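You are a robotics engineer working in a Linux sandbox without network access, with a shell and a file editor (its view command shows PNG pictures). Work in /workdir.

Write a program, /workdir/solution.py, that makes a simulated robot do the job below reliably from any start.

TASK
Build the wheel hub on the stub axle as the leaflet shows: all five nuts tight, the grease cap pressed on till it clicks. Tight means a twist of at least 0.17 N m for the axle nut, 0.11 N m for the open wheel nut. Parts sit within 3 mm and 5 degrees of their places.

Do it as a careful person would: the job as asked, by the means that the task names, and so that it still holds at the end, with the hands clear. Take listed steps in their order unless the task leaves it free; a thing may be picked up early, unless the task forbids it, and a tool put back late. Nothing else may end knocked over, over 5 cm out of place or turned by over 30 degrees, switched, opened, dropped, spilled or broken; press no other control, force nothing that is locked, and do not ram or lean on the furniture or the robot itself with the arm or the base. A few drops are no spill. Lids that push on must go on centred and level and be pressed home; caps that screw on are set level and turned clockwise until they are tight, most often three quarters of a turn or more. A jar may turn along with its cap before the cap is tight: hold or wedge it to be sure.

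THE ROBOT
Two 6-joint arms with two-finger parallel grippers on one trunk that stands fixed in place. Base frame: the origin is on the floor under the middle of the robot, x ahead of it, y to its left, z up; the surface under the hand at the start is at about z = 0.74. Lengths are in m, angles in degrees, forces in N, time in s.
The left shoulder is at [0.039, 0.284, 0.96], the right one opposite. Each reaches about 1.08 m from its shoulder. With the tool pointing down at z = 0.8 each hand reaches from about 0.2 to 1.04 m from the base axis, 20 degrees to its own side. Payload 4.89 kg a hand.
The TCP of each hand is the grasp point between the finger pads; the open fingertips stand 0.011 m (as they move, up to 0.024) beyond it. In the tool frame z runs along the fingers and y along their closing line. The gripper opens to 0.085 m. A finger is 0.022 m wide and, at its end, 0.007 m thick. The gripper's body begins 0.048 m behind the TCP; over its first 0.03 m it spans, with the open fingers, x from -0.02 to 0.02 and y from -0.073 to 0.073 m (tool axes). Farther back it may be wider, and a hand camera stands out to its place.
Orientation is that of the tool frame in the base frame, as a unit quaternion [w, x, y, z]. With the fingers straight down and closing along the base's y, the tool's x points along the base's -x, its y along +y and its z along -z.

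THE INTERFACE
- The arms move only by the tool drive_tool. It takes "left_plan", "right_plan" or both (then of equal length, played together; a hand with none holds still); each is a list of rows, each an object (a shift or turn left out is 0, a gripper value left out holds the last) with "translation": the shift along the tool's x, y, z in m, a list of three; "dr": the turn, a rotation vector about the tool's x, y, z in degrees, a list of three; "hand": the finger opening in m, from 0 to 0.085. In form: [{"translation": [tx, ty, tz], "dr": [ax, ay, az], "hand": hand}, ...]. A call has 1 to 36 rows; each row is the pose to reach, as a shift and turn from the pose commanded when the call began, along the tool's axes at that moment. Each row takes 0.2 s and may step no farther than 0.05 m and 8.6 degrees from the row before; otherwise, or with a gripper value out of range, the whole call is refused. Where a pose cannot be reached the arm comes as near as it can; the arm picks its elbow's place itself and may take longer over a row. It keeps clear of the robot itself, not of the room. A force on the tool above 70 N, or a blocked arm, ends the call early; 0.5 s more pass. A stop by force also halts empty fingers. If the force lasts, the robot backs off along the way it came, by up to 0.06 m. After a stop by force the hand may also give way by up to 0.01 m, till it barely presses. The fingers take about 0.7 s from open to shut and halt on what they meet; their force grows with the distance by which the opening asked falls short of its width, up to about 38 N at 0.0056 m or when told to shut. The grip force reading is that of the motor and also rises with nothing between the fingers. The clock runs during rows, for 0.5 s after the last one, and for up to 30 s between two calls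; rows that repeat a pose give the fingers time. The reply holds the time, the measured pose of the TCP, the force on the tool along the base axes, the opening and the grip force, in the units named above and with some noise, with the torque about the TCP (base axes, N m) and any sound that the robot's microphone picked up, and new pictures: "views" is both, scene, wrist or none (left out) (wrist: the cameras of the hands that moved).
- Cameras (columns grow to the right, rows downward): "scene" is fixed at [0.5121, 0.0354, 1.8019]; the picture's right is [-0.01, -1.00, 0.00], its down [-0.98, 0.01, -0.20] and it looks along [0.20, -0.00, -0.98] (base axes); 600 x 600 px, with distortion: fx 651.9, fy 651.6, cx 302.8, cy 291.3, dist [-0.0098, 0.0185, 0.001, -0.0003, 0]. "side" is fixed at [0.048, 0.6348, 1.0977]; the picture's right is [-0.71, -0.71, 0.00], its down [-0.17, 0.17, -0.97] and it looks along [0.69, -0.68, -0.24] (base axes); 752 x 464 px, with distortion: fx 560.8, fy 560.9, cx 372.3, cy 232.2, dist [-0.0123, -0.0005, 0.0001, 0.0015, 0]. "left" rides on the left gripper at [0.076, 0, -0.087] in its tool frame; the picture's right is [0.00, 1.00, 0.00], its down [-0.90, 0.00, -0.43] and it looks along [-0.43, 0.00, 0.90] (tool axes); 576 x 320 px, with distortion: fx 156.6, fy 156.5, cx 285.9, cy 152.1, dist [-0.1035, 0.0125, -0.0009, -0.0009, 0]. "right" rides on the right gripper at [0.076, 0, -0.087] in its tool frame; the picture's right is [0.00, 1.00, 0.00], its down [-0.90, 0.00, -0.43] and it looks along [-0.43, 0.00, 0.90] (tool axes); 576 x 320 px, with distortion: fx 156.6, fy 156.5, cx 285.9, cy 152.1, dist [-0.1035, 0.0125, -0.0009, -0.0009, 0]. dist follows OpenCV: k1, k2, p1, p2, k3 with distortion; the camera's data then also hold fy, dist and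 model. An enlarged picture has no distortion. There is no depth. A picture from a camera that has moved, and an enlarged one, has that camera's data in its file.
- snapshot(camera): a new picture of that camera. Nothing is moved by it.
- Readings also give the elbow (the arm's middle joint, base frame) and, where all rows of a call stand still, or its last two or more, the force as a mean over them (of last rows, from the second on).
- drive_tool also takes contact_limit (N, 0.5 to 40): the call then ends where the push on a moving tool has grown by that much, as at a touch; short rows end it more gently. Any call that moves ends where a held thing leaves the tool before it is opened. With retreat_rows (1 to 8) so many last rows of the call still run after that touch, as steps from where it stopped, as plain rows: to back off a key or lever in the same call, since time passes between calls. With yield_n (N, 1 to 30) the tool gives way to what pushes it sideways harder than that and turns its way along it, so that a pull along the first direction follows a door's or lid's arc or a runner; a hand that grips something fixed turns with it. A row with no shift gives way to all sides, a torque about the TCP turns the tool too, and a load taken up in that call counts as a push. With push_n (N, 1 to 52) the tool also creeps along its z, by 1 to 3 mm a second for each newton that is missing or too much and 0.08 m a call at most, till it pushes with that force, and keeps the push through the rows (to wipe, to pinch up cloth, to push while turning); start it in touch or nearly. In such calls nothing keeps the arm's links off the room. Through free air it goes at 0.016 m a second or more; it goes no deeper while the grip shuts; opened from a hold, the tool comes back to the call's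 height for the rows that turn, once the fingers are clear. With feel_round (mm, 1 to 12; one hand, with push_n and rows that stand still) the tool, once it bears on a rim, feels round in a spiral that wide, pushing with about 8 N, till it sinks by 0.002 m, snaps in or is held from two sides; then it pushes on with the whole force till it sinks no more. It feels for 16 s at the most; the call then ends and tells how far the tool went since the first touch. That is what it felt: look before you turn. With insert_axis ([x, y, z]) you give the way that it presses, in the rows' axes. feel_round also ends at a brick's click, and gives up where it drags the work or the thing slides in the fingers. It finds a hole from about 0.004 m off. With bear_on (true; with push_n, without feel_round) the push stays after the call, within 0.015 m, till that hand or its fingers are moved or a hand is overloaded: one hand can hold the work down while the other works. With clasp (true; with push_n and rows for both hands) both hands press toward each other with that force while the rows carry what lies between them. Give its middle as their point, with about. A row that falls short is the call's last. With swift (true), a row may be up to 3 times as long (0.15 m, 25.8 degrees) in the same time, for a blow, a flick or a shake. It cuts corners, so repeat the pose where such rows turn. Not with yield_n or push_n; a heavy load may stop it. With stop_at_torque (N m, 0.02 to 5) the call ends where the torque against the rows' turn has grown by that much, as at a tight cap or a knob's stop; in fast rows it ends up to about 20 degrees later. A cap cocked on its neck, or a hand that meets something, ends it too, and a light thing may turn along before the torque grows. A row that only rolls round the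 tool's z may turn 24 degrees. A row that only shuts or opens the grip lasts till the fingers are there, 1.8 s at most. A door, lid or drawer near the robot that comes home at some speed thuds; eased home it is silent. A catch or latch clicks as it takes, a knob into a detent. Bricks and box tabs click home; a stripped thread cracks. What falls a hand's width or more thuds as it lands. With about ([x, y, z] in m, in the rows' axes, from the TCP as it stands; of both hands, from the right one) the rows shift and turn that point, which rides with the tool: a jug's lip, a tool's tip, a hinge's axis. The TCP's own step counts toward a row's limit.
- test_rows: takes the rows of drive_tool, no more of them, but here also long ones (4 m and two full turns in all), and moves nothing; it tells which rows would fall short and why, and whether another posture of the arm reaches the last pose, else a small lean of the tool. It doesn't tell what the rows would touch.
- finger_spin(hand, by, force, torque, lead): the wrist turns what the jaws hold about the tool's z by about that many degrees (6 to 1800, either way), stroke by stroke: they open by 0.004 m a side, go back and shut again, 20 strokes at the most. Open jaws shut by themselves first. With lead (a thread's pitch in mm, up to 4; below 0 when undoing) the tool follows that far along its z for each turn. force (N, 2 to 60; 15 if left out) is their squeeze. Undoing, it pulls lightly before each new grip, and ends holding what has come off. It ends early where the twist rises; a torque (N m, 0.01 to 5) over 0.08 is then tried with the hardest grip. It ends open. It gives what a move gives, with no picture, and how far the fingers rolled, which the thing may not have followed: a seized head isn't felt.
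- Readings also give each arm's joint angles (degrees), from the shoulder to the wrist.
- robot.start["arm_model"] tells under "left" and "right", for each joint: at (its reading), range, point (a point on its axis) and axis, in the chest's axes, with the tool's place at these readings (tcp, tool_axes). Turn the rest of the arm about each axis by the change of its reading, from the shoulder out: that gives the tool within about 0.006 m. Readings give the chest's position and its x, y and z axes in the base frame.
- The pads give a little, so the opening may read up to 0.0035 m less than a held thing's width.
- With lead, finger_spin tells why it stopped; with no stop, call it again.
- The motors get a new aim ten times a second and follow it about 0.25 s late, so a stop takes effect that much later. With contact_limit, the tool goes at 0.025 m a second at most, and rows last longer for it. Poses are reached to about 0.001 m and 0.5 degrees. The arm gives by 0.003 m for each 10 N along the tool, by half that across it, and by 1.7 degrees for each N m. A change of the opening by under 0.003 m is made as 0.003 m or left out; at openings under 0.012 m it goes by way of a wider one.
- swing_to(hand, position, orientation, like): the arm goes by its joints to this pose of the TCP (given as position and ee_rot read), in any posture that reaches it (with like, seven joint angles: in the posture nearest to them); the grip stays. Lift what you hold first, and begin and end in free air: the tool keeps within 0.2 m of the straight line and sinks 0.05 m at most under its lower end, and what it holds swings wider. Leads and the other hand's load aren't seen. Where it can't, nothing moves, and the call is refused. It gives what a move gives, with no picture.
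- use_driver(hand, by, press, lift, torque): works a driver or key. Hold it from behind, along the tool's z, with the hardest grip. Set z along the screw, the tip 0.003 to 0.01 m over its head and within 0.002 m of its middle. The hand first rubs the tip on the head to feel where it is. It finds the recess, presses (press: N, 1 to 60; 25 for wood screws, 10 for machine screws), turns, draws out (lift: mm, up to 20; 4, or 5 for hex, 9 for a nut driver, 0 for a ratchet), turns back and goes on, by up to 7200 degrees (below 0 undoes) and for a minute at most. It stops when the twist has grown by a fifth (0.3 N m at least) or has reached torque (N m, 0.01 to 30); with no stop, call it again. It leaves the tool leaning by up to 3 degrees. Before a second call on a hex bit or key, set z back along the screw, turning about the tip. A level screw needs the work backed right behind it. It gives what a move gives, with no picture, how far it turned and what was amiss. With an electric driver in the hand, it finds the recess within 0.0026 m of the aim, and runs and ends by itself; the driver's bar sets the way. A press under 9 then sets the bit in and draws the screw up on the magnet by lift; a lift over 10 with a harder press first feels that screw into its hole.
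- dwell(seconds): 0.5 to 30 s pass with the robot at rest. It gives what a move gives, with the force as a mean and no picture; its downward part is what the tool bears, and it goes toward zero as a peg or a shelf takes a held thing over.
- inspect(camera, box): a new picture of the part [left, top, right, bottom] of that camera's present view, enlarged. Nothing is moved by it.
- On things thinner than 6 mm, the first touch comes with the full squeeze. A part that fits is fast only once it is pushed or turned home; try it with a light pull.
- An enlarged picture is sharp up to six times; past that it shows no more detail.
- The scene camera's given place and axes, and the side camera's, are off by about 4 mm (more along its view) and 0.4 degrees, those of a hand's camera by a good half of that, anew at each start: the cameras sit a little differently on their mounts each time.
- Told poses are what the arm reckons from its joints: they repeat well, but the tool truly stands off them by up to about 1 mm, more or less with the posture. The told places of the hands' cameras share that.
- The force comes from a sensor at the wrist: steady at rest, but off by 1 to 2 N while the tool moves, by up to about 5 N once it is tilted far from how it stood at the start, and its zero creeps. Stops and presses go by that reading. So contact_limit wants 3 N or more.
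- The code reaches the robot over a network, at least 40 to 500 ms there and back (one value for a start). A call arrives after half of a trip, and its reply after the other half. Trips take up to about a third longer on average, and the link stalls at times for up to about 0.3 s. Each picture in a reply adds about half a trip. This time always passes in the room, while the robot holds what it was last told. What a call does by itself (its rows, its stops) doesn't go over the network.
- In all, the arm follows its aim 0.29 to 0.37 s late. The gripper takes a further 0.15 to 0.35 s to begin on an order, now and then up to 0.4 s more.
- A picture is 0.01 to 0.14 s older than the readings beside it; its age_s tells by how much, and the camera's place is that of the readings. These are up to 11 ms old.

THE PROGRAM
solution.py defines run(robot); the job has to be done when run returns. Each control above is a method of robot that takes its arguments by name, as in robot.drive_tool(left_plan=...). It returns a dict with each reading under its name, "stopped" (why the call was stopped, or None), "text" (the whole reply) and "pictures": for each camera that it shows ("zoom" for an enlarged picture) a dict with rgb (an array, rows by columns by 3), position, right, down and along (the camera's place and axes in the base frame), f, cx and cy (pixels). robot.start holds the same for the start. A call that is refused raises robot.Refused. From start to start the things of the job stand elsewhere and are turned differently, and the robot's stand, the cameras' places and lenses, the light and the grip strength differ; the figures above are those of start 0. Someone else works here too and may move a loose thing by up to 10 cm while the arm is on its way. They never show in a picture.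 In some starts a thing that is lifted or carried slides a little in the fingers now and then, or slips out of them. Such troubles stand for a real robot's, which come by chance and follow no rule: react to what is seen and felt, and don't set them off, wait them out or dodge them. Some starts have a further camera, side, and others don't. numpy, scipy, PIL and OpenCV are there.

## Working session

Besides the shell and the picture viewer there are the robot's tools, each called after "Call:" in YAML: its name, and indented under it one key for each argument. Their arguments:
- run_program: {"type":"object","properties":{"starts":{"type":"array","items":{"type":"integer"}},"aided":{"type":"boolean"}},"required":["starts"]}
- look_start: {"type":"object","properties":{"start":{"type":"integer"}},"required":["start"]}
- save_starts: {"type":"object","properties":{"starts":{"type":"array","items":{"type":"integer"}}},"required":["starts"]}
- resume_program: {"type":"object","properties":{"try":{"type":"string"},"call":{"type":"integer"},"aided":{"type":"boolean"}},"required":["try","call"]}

Start 0 reads:
time: 0.0
left_position: [0.5185, 0.2129, 1.1365]
left_ee_rot: [0.0, 0.0, 1.0, 0.0]
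left_force: [0.0, 0.0, 0.0]
left_wrist_torque: [0.0, 0.0, 0.0]
left_grip_width: 0.0853
left_gripper_force: 0.1
left_joint angles: [8.8, -1.0, 0.0, 91.9, 91.0, 90.0, 8.8]
left_elbow: [0.052, 0.414, 1.3849]
right_position: [0.6239, -0.2906, 1.0458]
right_ee_rot: [0.0, 0.0, 1.0, 0.0]
right_force: [0.0, 0.0, 0.0]
right_wrist_torque: [0.0, 0.0, 0.0]
right_grip_width: 0.0853
right_gripper_force: 0.0
right_joint angles: [-0.5, 11.0, 0.0, 92.2, 103.2, 90.0, -0.4]
right_elbow: [0.141, -0.4139, 1.3771]
chest position: [-0.0001, 0.0, 0.9601]
chest axes: [[1.0, -0.0002, 0.0], [0.0002, 1.0, 0.0], [0.0, 0.0, 1.0]]
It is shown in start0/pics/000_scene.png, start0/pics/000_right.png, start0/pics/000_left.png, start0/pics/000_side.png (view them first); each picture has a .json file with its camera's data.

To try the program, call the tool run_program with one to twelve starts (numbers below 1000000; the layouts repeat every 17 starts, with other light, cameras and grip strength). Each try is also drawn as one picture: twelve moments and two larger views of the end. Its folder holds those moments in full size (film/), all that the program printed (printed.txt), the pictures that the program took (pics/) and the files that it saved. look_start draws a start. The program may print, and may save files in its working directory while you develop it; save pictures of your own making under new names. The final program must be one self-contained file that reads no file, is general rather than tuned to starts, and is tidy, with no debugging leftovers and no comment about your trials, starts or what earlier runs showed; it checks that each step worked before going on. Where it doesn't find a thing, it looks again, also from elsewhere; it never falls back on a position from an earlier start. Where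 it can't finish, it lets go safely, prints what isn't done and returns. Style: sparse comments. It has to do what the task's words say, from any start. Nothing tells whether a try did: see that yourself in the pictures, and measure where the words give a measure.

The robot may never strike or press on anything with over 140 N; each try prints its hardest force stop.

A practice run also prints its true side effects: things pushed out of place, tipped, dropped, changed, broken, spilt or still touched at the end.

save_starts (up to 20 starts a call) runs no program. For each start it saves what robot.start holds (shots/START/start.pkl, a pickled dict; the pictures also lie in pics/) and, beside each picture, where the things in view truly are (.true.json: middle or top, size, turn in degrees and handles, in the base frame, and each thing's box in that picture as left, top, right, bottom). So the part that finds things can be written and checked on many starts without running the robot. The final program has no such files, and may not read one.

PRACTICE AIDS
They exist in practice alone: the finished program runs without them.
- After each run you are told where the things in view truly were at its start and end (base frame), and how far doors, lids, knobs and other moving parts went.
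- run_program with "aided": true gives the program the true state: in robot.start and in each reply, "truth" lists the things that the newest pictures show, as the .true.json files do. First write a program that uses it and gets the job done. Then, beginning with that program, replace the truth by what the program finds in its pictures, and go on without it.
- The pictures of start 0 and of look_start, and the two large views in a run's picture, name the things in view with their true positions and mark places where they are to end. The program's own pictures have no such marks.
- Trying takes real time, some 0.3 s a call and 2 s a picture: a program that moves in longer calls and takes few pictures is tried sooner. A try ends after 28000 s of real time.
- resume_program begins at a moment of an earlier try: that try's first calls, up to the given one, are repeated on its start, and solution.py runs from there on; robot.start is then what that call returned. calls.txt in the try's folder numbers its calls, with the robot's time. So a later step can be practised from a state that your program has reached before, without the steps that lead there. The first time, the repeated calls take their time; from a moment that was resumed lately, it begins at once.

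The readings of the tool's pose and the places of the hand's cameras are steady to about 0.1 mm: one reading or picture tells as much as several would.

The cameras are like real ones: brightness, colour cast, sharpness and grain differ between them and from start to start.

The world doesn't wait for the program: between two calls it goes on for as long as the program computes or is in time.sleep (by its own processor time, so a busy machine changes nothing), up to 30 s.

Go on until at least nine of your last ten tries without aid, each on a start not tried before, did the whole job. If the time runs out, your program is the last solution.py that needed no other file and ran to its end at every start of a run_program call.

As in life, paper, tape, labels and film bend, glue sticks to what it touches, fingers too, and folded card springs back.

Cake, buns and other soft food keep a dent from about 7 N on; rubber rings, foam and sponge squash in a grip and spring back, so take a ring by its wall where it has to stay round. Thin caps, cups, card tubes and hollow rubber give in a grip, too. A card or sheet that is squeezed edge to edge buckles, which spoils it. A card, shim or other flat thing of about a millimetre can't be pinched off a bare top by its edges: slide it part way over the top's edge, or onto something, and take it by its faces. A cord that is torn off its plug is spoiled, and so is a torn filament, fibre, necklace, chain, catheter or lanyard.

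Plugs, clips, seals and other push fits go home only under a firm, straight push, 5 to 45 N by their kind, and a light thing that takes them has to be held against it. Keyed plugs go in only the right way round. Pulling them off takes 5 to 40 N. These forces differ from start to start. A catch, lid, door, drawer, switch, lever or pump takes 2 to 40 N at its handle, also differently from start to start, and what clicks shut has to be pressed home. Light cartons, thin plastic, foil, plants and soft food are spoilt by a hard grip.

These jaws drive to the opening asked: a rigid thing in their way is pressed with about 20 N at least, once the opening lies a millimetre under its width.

```bash
cd /workdir; ls -laR . | head -100; cat start0/pics/*.json; nproc; free -g; python3 --version
```

```text
.:
total 16
drwxr-xr-x  4 agent agent 4096 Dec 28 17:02 .
drwxr-xr-x 22 root  root  4096 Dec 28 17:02 ..
drwxr-xr-x  2 agent agent 4096 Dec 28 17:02 pics
drwxr-xr-x  3 agent agent 4096 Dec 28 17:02 start0

./pics:
total 8
drwxr-xr-x 2 agent agent 4096 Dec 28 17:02 .
drwxr-xr-x 4 agent agent 4096 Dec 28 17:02 ..

./start0:
total 12
drwxr-xr-x 3 agent agent 4096 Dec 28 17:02 .
drwxr-xr-x 4 agent agent 4096 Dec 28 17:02 ..
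drwxr-xr-x 2 agent agent 4096 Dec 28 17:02 pics

./start0/pics:
total 1556
drwxr-xr-x 2 agent agent   4096 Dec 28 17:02 .
drwxr-xr-x 3 agent agent   4096 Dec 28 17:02 ..
-rw-r--r-- 1 agent agent    277 Jan  1  1970 000_left.json
-rw-r--r-- 1 agent agent 258218 Jan  1  1970 000_left.png
-rw-r--r-- 1 agent agent    274 Jan  1  1970 000_right.json
-rw-r--r-- 1 agent agent 254809 Jan  1  1970 000_right.png
-rw-r--r-- 1 agent agent    277 Jan  1  1970 000_scene.json
-rw-r--r-- 1 agent agent 547831 Jan  1  1970 000_scene.png
-rw-r--r-- 1 agent agent    276 Jan  1  1970 000_side.json
-rw-r--r-- 1 agent agent 495707 Jan  1  1970 000_side.png
{"position": [0.4429, 0.2139, 1.2237], "right": [0.0014, 1.0, -0.0004], "down": [0.9021, -0.0011, 0.4316], "along": [0.4316, -0.0009, -0.9021], "f": 156.6, "cx": 285.9, "cy": 152.1, "fy": 156.5, "dist": [-0.1035, 0.0125, -0.0009, -0.0009, 0], "model": "radial", "age_s": 0.023}{"position": [0.5484, -0.2904, 1.132], "right": [0.0013, 1.0, -0.0005], "down": [0.9026, -0.001, 0.4305], "along": [0.4305, -0.001, -0.9026], "f": 156.6, "cx": 285.9, "cy": 152.1, "fy": 156.5, "dist": [-0.1035, 0.0125, -0.0009, -0.0009, 0], "model": "radial", "age_s": 0.04}{"position": [0.5121, 0.0354, 1.8019], "right": [-0.0137, -0.9999, 0.0], "down": [-0.9798, 0.0134, -0.1995], "along": [0.1995, -0.0027, -0.9799], "f": 651.9, "cx": 302.8, "cy": 291.3, "fy": 651.6, "dist": [-0.0098, 0.0185, 0.001, -0.0003, 0], "model": "radial", "age_s": 0.104}{"position": [0.048, 0.6348, 1.0977], "right": [-0.706, -0.7083, 0.0], "down": [-0.1735, 0.1729, -0.9695], "along": [0.6867, -0.6845, -0.2449], "f": 560.8, "cx": 372.3, "cy": 232.2, "fy": 560.9, "dist": [-0.0123, -0.0005, 0.0001, 0.0015, 0], "model": "radial", "age_s": 0.109}2
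               total        used        free      shared  buff/cache   available
Mem:               3           0           3           0           0           3
Swap:              0           0           0
Python 3.13.15
```

View /workdir/start0/pics/000_scene.png

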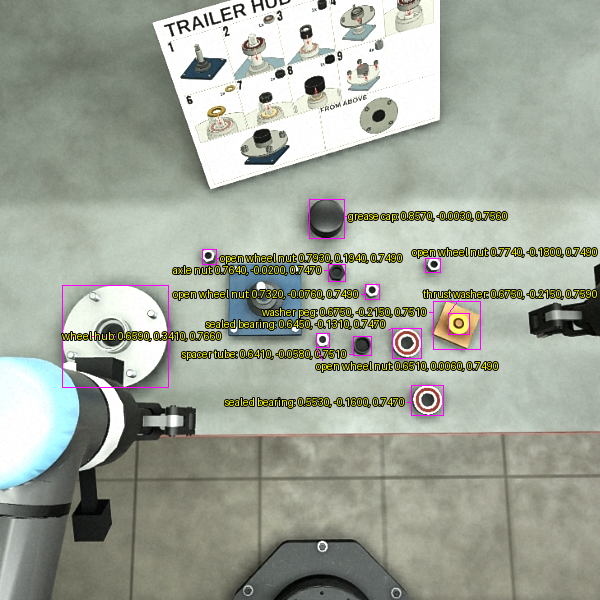

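View /workdir/start0/pics/000_right.png

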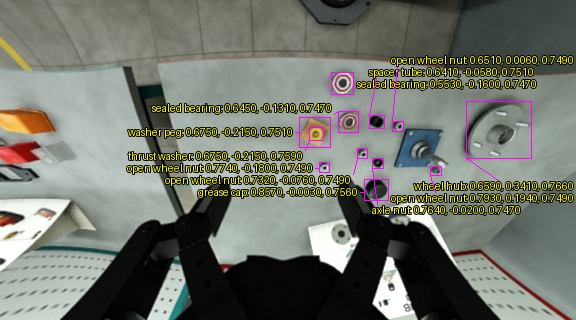

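View /workdir/start0/pics/000_left.png

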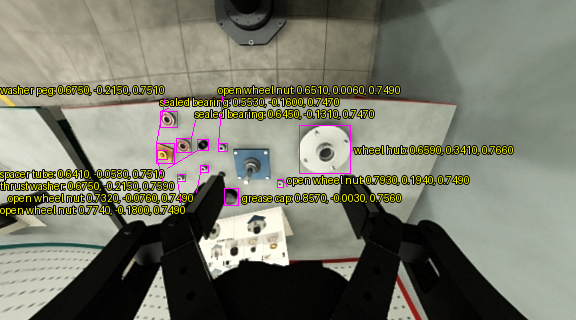

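View /workdir/start0/pics/000_side.png

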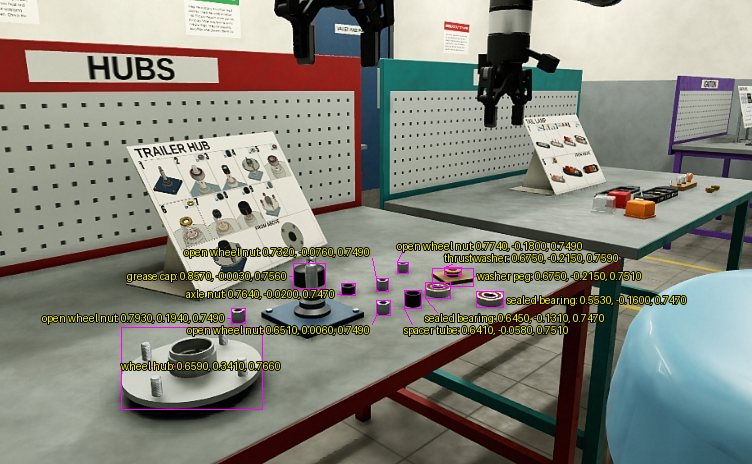

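Call:
save_starts:
  starts: [0,1,2,3,4,5,6,7,8,9,10,11,12,13,14,15,16]

```text
shots/0: start.pkl, pics/000_scene.true.json, pics/000_right.true.json, pics/000_left.true.json, pics/000_side.true.json
shots/1: start.pkl, pics/000_scene.true.json, pics/000_right.true.json, pics/000_left.true.json, pics/000_side.true.json
shots/2: start.pkl, pics/000_scene.true.json, pics/000_right.true.json, pics/000_left.true.json, pics/000_side.true.json
shots/3: start.pkl, pics/000_scene.true.json, pics/000_right.true.json, pics/000_left.true.json, pics/000_side.true.json
shots/4: start.pkl, pics/000_scene.true.json, pics/000_right.true.json, pics/000_left.true.json, pics/000_side.true.json
shots/5: start.pkl, pics/000_scene.true.json, pics/000_right.true.json, pics/000_left.true.json, pics/000_side.true.json
shots/6: start.pkl, pics/000_scene.true.json, pics/000_right.true.json, pics/000_left.true.json, pics/000_side.true.json
shots/7: start.pkl, pics/000_scene.true.json, pics/000_right.true.json, pics/000_left.true.json, pics/000_side.true.json
shots/8: start.pkl, pics/000_scene.true.json, pics/000_right.true.json, pics/000_left.true.json, pics/000_side.true.json
shots/9: start.pkl, pics/000_scene.true.json, pics/000_right.true.json, pics/000_left.true.json, pics/000_side.true.json
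shots/10: start.pkl, pics/000_scene.true.json, pics/000_right.true.json, pics/000_left.true.json, pics/000_side.true.json
shots/11: start.pkl, pics/000_scene.true.json, pics/000_right.true.json, pics/000_left.true.json, pics/000_side.true.json
shots/12: start.pkl, pics/000_scene.true.json, pics/000_right.true.json, pics/000_left.true.json, pics/000_side.true.json
shots/13: start.pkl, pics/000_scene.true.json, pics/000_right.true.json, pics/000_left.true.json, pics/000_side.true.json
shots/14: start.pkl, pics/000_scene.true.json, pics/000_right.true.json, pics/000_left.true.json, pics/000_side.true.json
shots/15: start.pkl, pics/000_scene.true.json, pics/000_right.true.json, pics/000_left.true.json, pics/000_side.true.json
shots/16: start.pkl, pics/000_scene.true.json, pics/000_right.true.json, pics/000_left.true.json, pics/000_side.true.json
```

```bash
cd /workdir; ls -la shots/0 shots/0/pics; cat shots/0/pics/000_scene.true.json; python3 -c "
import pickle,pprint
d=pickle.load(open('shots/0/start.pkl','rb'))
for k,v in d.items():
    if k=='pictures':
        for c,p in v.items(): print(c,{a:(b if a!='rgb' else b.shape) for a,b in p.items()})
    else: print(k, repr(v))
"; pip list 2>/dev/null
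```

```text
shots/0:
total 3176
drwxr-xr-x  3 agent agent    4096 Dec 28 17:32 .
drwxr-xr-x 19 agent agent    4096 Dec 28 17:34 ..
drwxr-xr-x  2 agent agent    4096 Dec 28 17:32 pics
-rw-r--r--  1 agent agent 3238180 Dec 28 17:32 start.pkl

shots/0/pics:
total 1532
drwxr-xr-x 2 agent agent   4096 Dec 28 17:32 .
drwxr-xr-x 3 agent agent   4096 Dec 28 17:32 ..
-rw-r--r-- 1 agent agent    277 Jan  1  1970 000_left.json
-rw-r--r-- 1 agent agent 244592 Jan  1  1970 000_left.png
-rw-r--r-- 1 agent agent   2078 Jan  1  1970 000_left.true.json
-rw-r--r-- 1 agent agent    274 Jan  1  1970 000_right.json
-rw-r--r-- 1 agent agent 235344 Jan  1  1970 000_right.png
-rw-r--r-- 1 agent agent   2105 Jan  1  1970 000_right.true.json
-rw-r--r-- 1 agent agent    277 Jan  1  1970 000_scene.json
-rw-r--r-- 1 agent agent 554988 Jan  1  1970 000_scene.png
-rw-r--r-- 1 agent agent   2106 Jan  1  1970 000_scene.true.json
-rw-r--r-- 1 agent agent    276 Jan  1  1970 000_side.json
-rw-r--r-- 1 agent agent 486976 Jan  1  1970 000_side.png
-rw-r--r-- 1 agent agent   2107 Jan  1  1970 000_side.true.json
{"time_s": 0.0, "things": [{"name": "sealed bearing", "centre": [0.645, -0.131, 0.747], "size": [0.047, 0.046, 0.014], "yaw": -77.0, "tilt": 0, "foot_top_z": [0.74, 0.754], "box": [392, 328, 421, 358]}, {"name": "sealed bearing", "centre": [0.553, -0.16, 0.747], "size": [0.047, 0.046, 0.014], "yaw": 85.0, "tilt": 0, "foot_top_z": [0.74, 0.754], "box": [411, 385, 443, 415]}, {"name": "spacer tube", "centre": [0.641, -0.058, 0.751], "size": [0.028, 0.028, 0.022], "yaw": 158.0, "tilt": 0, "foot_top_z": [0.74, 0.762], "box": [353, 336, 371, 355]}, {"name": "wheel hub", "centre": [0.659, 0.341, 0.766], "size": [0.168, 0.168, 0.052], "yaw": -17.0, "tilt": 0, "foot_top_z": [0.74, 0.792], "box": [62, 285, 168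, 387]}, {"name": "thrust washer", "centre": [0.675, -0.215, 0.759], "size": [0.034, 0.034, 0.004], "yaw": -114.0, "tilt": 0, "foot_top_z": [0.757, 0.76], "box": [448, 313, 469, 334]}, {"name": "axle nut", "centre": [0.764, -0.02, 0.747], "size": [0.024, 0.028, 0.014], "yaw": -126.0, "tilt": 0, "foot_top_z": [0.74, 0.754], "box": [328, 264, 345, 281]}, {"name": "grease cap", "centre": [0.857, -0.003, 0.756], "size": [0.06, 0.06, 0.032], "yaw": 91.0, "tilt": 0, "foot_top_z": [0.74, 0.772], "box": [309, 199, 344, 238]}, {"name": "open wheel nut", "centre": [0.732, -0.076, 0.749], "size": [0.019, 0.022, 0.019], "yaw": 72.0, "tilt": 0, "foot_top_z": [0.74, 0.759], "box": [365, 284, 379, 299]}, {"name": "open wheel nut", "centre": [0.793, 0.194, 0.749], "size": [0.019, 0.022, 0.019], "yaw": -164.0, "tilt": 0, "foot_top_z": [0.74, 0.759], "box": [202, 249, 216, 264]}, {"name": "open wheel nut", "centre": [0.651, 0.006, 0.749], "size": [0.019, 0.022, 0.019], "yaw": -173.0, "tilt": 0, "foot_top_z": [0.74, 0.759], "box": [316, 333, 329, 347]}, {"name": "open wheel nut", "centre": [0.774, -0.18, 0.749], "size": [0.019, 0.022, 0.019], "yaw": 67.0, "tilt": 0, "foot_top_z": [0.74, 0.759], "box": [425, 258, 440, 272]}, {"name": "washer peg", "centre": [0.675, -0.215, 0.751], "size": [0.06, 0.06, 0.023], "yaw": -114.0, "tilt": 0, "foot_top_z": [0.74, 0.763], "box": [433, 301, 480, 349]}]}stopped None
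text 'time: 0.0\nleft_position: [0.5185, 0.2129, 1.1365]\nleft_ee_rot: [0.0, 0.0, 1.0, 0.0]\nleft_force: [0.0, 0.0, 0.0]\nleft_wrist_torque: [0.0, 0.0, 0.0]\nleft_grip_width: 0.0853\nleft_gripper_force: 0.1\nleft_joint angles: [8.8, -1.0, 0.0, 91.9, 91.0, 90.0, 8.8]\nleft_elbow: [0.052, 0.414, 1.3849]\nright_position: [0.6239, -0.2906, 1.0458]\nright_ee_rot: [0.0, 0.0, 1.0, 0.0]\nright_force: [0.0, 0.0, 0.0]\nright_wrist_torque: [0.0, 0.0, 0.0]\nright_grip_width: 0.0853\nright_gripper_force: 0.0\nright_joint angles: [-0.5, 11.0, 0.0, 92.2, 103.2, 90.0, -0.4]\nright_elbow: [0.141, -0.4139, 1.3771]\nchest position: [-0.0001, 0.0, 0.9601]\nchest axes: [[1.0, -0.0002, 0.0], [0.0002, 1.0, 0.0], [0.0, 0.0, 1.0]]'
time 0.0
left_position [0.5185, 0.2129, 1.1365]
left_ee_rot [0.0, 0.0, 1.0, 0.0]
left_force [0.0, 0.0, 0.0]
left_wrist_torque [0.0, 0.0, 0.0]
left_grip_width 0.0853
left_gripper_force 0.1
left_joint angles [8.8, -1.0, 0.0, 91.9, 91.0, 90.0, 8.8]
left_elbow [0.052, 0.414, 1.3849]
right_position [0.6239, -0.2906, 1.0458]
right_ee_rot [0.0, 0.0, 1.0, 0.0]
right_force [0.0, 0.0, 0.0]
right_wrist_torque [0.0, 0.0, 0.0]
right_grip_width 0.0853
right_gripper_force 0.0
right_joint angles [-0.5, 11.0, 0.0, 92.2, 103.2, 90.0, -0.4]
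right_elbow [0.141, -0.4139, 1.3771]
chest position [-0.0001, 0.0, 0.9601]
chest axes [[1.0, -0.0002, 0.0], [0.0002, 1.0, 0.0], [0.0, 0.0, 1.0]]
scene {'position': array([0.5121, 0.0354, 1.8019]), 'right': array([-0.0137, -0.9999,  0.    ]), 'down': array([-0.9798,  0.0134, -0.1995]), 'along': array([ 0.1995, -0.0027, -0.9799]), 'f': 651.9, 'cx': 302.8, 'cy': 291.3, 'fy': 651.6, 'dist': array([-0.0098,  0.0185,  0.001 , -0.0003,  0.    ]), 'model': 'radial', 'age_s': 0.104, 'rgb': (600, 600, 3)}
right {'position': array([ 0.5484, -0.2904,  1.132 ]), 'right': array([ 1.3e-03,  1.0e+00, -5.0e-04]), 'down': array([ 0.9026, -0.001 ,  0.4305]), 'along': array([ 0.4305, -0.001 , -0.9026]), 'f': 156.6, 'cx': 285.9, 'cy': 152.1, 'fy': 156.5, 'dist': array([-0.1035,  0.0125, -0.0009, -0.0009,  0.    ]), 'model': 'radial', 'age_s': 0.04, 'rgb': (320, 576, 3)}
left {'position': array([0.4429, 0.2139, 1.2237]), 'right': array([ 1.4e-03,  1.0e+00, -4.0e-04]), 'down': array([ 0.9021, -0.0011,  0.4316]), 'along': array([ 4.316e-01, -9.000e-04, -9.021e-01]), 'f': 156.6, 'cx': 285.9, 'cy': 152.1, 'fy': 156.5, 'dist': array([-0.1035,  0.0125, -0.0009, -0.0009,  0.    ]), 'model': 'radial', 'age_s': 0.023, 'rgb': (320, 576, 3)}
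side {'position': array([0.048 , 0.6348, 1.0977]), 'right': array([-0.706 , -0.7083,  0.    ]), 'down': array([-0.1735,  0.1729, -0.9695]), 'along': array([ 0.6867, -0.6845, -0.2449]), 'f': 560.8, 'cx': 372.3, 'cy': 232.2, 'fy': 560.9, 'dist': array([-0.0123, -0.0005,  0.0001,  0.0015,  0.    ]), 'model': 'radial', 'age_s': 0.109, 'rgb': (464, 752, 3)}
arm_model {'left': {'at': [8.83, -0.97, 0.0, 91.92, 90.98, 90.0, 8.8], 'range': [[-170.0, 170.0], [-95.0, 112.0], [0.0, 0.0], [2.0, 164.0], [-66.0, 273.0], [-170.0, 170.0], [-175.0, 175.0]], 'point': [[0.06, 0.42, 0.0], [0.0388, 0.2836, 0.0], [0.0388, 0.2836, 0.0], [0.0518, 0.4142, 0.4249], [0.4391, 0.354, 0.4185], [0.4196, 0.2285, 0.4185], [0.5185, 0.2132, 0.3186]], 'axis': [[0.0, 0.0, -1.0], [0.1535, 0.9881, 0.0], [0.0, 0.0, 0.0], [0.1535, 0.9881, 0.0], [-0.1535, -0.9881, 0.0], [0.9881, -0.1535, 0.0006], [-0.0006, 0.0001, 1.0]], 'slides': [False, False, False, False, False, False, False], 'tcp': [0.5185, 0.2131, 0.1765], 'tool_axes': [[-1.0, 0.0005, -0.0006], [0.0005, 1.0, -0.0001], [0.0006, -0.0001, -1.0]]}, 'right': {'at': [-0.46, 11.04, 0.0, 92.15, 103.16, 90.01, -0.45], 'range': [[-170.0, 170.0], [-95.0, 112.0], [0.0, 0.0], [2.0, 164.0], [-66.0, 273.0], [-170.0, 170.0], [-175.0, 175.0]], 'point': [[0.06, -0.42, 0.0], [0.0611, -0.282, 0.0], [0.0611, -0.282, 0.0], [0.1414, -0.4137, 0.4171], [0.5231, -0.4167, 0.3277], [0.5241, -0.2898, 0.3277], [0.624, -0.2906, 0.2276]], 'axis': [[0.0, 0.0, 1.0], [0.0081, 1.0, 0.0], [0.0, 0.0, 0.0], [0.0081, 1.0, 0.0], [-0.0081, -1.0, 0.0], [-1.0, 0.0081, 0.0005], [-0.0005, -0.0002, -1.0]], 'slides': [False, False, False, False, False, False, False], 'tcp': [0.624, -0.2906, 0.0856], 'tool_axes': [[-1.0, 0.0003, 0.0005], [0.0003, 1.0, -0.0002], [-0.0005, -0.0002, -1.0]]}}
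```

```bash
cd /workdir; python3 -c "
import cv2, numpy as np
ims=[cv2.imread(f'shots/{i}/pics/000_scene.png') for i in range(17)]
print([im.shape for im in ims])
for k in range(3):
    s=ims[k*6:k*6+6]
    while len(s)<6: s.append(np.zeros_like(ims[0]))
    s=[cv2.resize(x,(600,600)) for x in s]
    cv2.imwrite(f'/tmp/m{k}.png',np.vstack([np.hstack(s[:3]),np.hstack(s[3:])]))
"; python3 -c "
import numpy, scipy, cv2, PIL; print(numpy.__version__, scipy.__version__, cv2.__version__, PIL.__version__)"; python3 -c "import matplotlib; print(matplotlib.__version__)"; python3 -c "import torch"; python3 -c "import sklearn"; which gcc g++ cc
```

```text
[(600, 600, 3), (600, 600, 3), (600, 600, 3), (600, 600, 3), (600, 600, 3), (600, 600, 3), (600, 600, 3), (600, 600, 3), (600, 600, 3), (600, 600, 3), (600, 600, 3), (600, 600, 3), (600, 600, 3), (600, 600, 3), (600, 600, 3), (600, 600, 3), (600, 600, 3)]
2.3.5 1.16.1 4.12.0 12.3.0Traceback (most recent call last):
  File "<string>", line 1, in <module>
    import matplotlib; print(matplotlib.__version__)
    ^^^^^^^^^^^^^^^^^
ModuleNotFoundError: No module named 'matplotlib'
Traceback (most recent call last):
  File "<string>", line 1, in <module>
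    import torch
ModuleNotFoundError: No module named 'torch'
Traceback (most recent call last):
  File "<string>", line 1, in <module>
    import sklearn
ModuleNotFoundError: No module named 'sklearn'
which: no gcc in (/usr/local/sbin:/usr/local/bin:/usr/sbin:/usr/bin:/sbin:/bin)
which: no g++ in (/usr/local/sbin:/usr/local/bin:/usr/sbin:/usr/bin:/sbin:/bin)
which: no cc in (/usr/local/sbin:/usr/local/bin:/usr/sbin:/usr/bin:/sbin:/bin)
```

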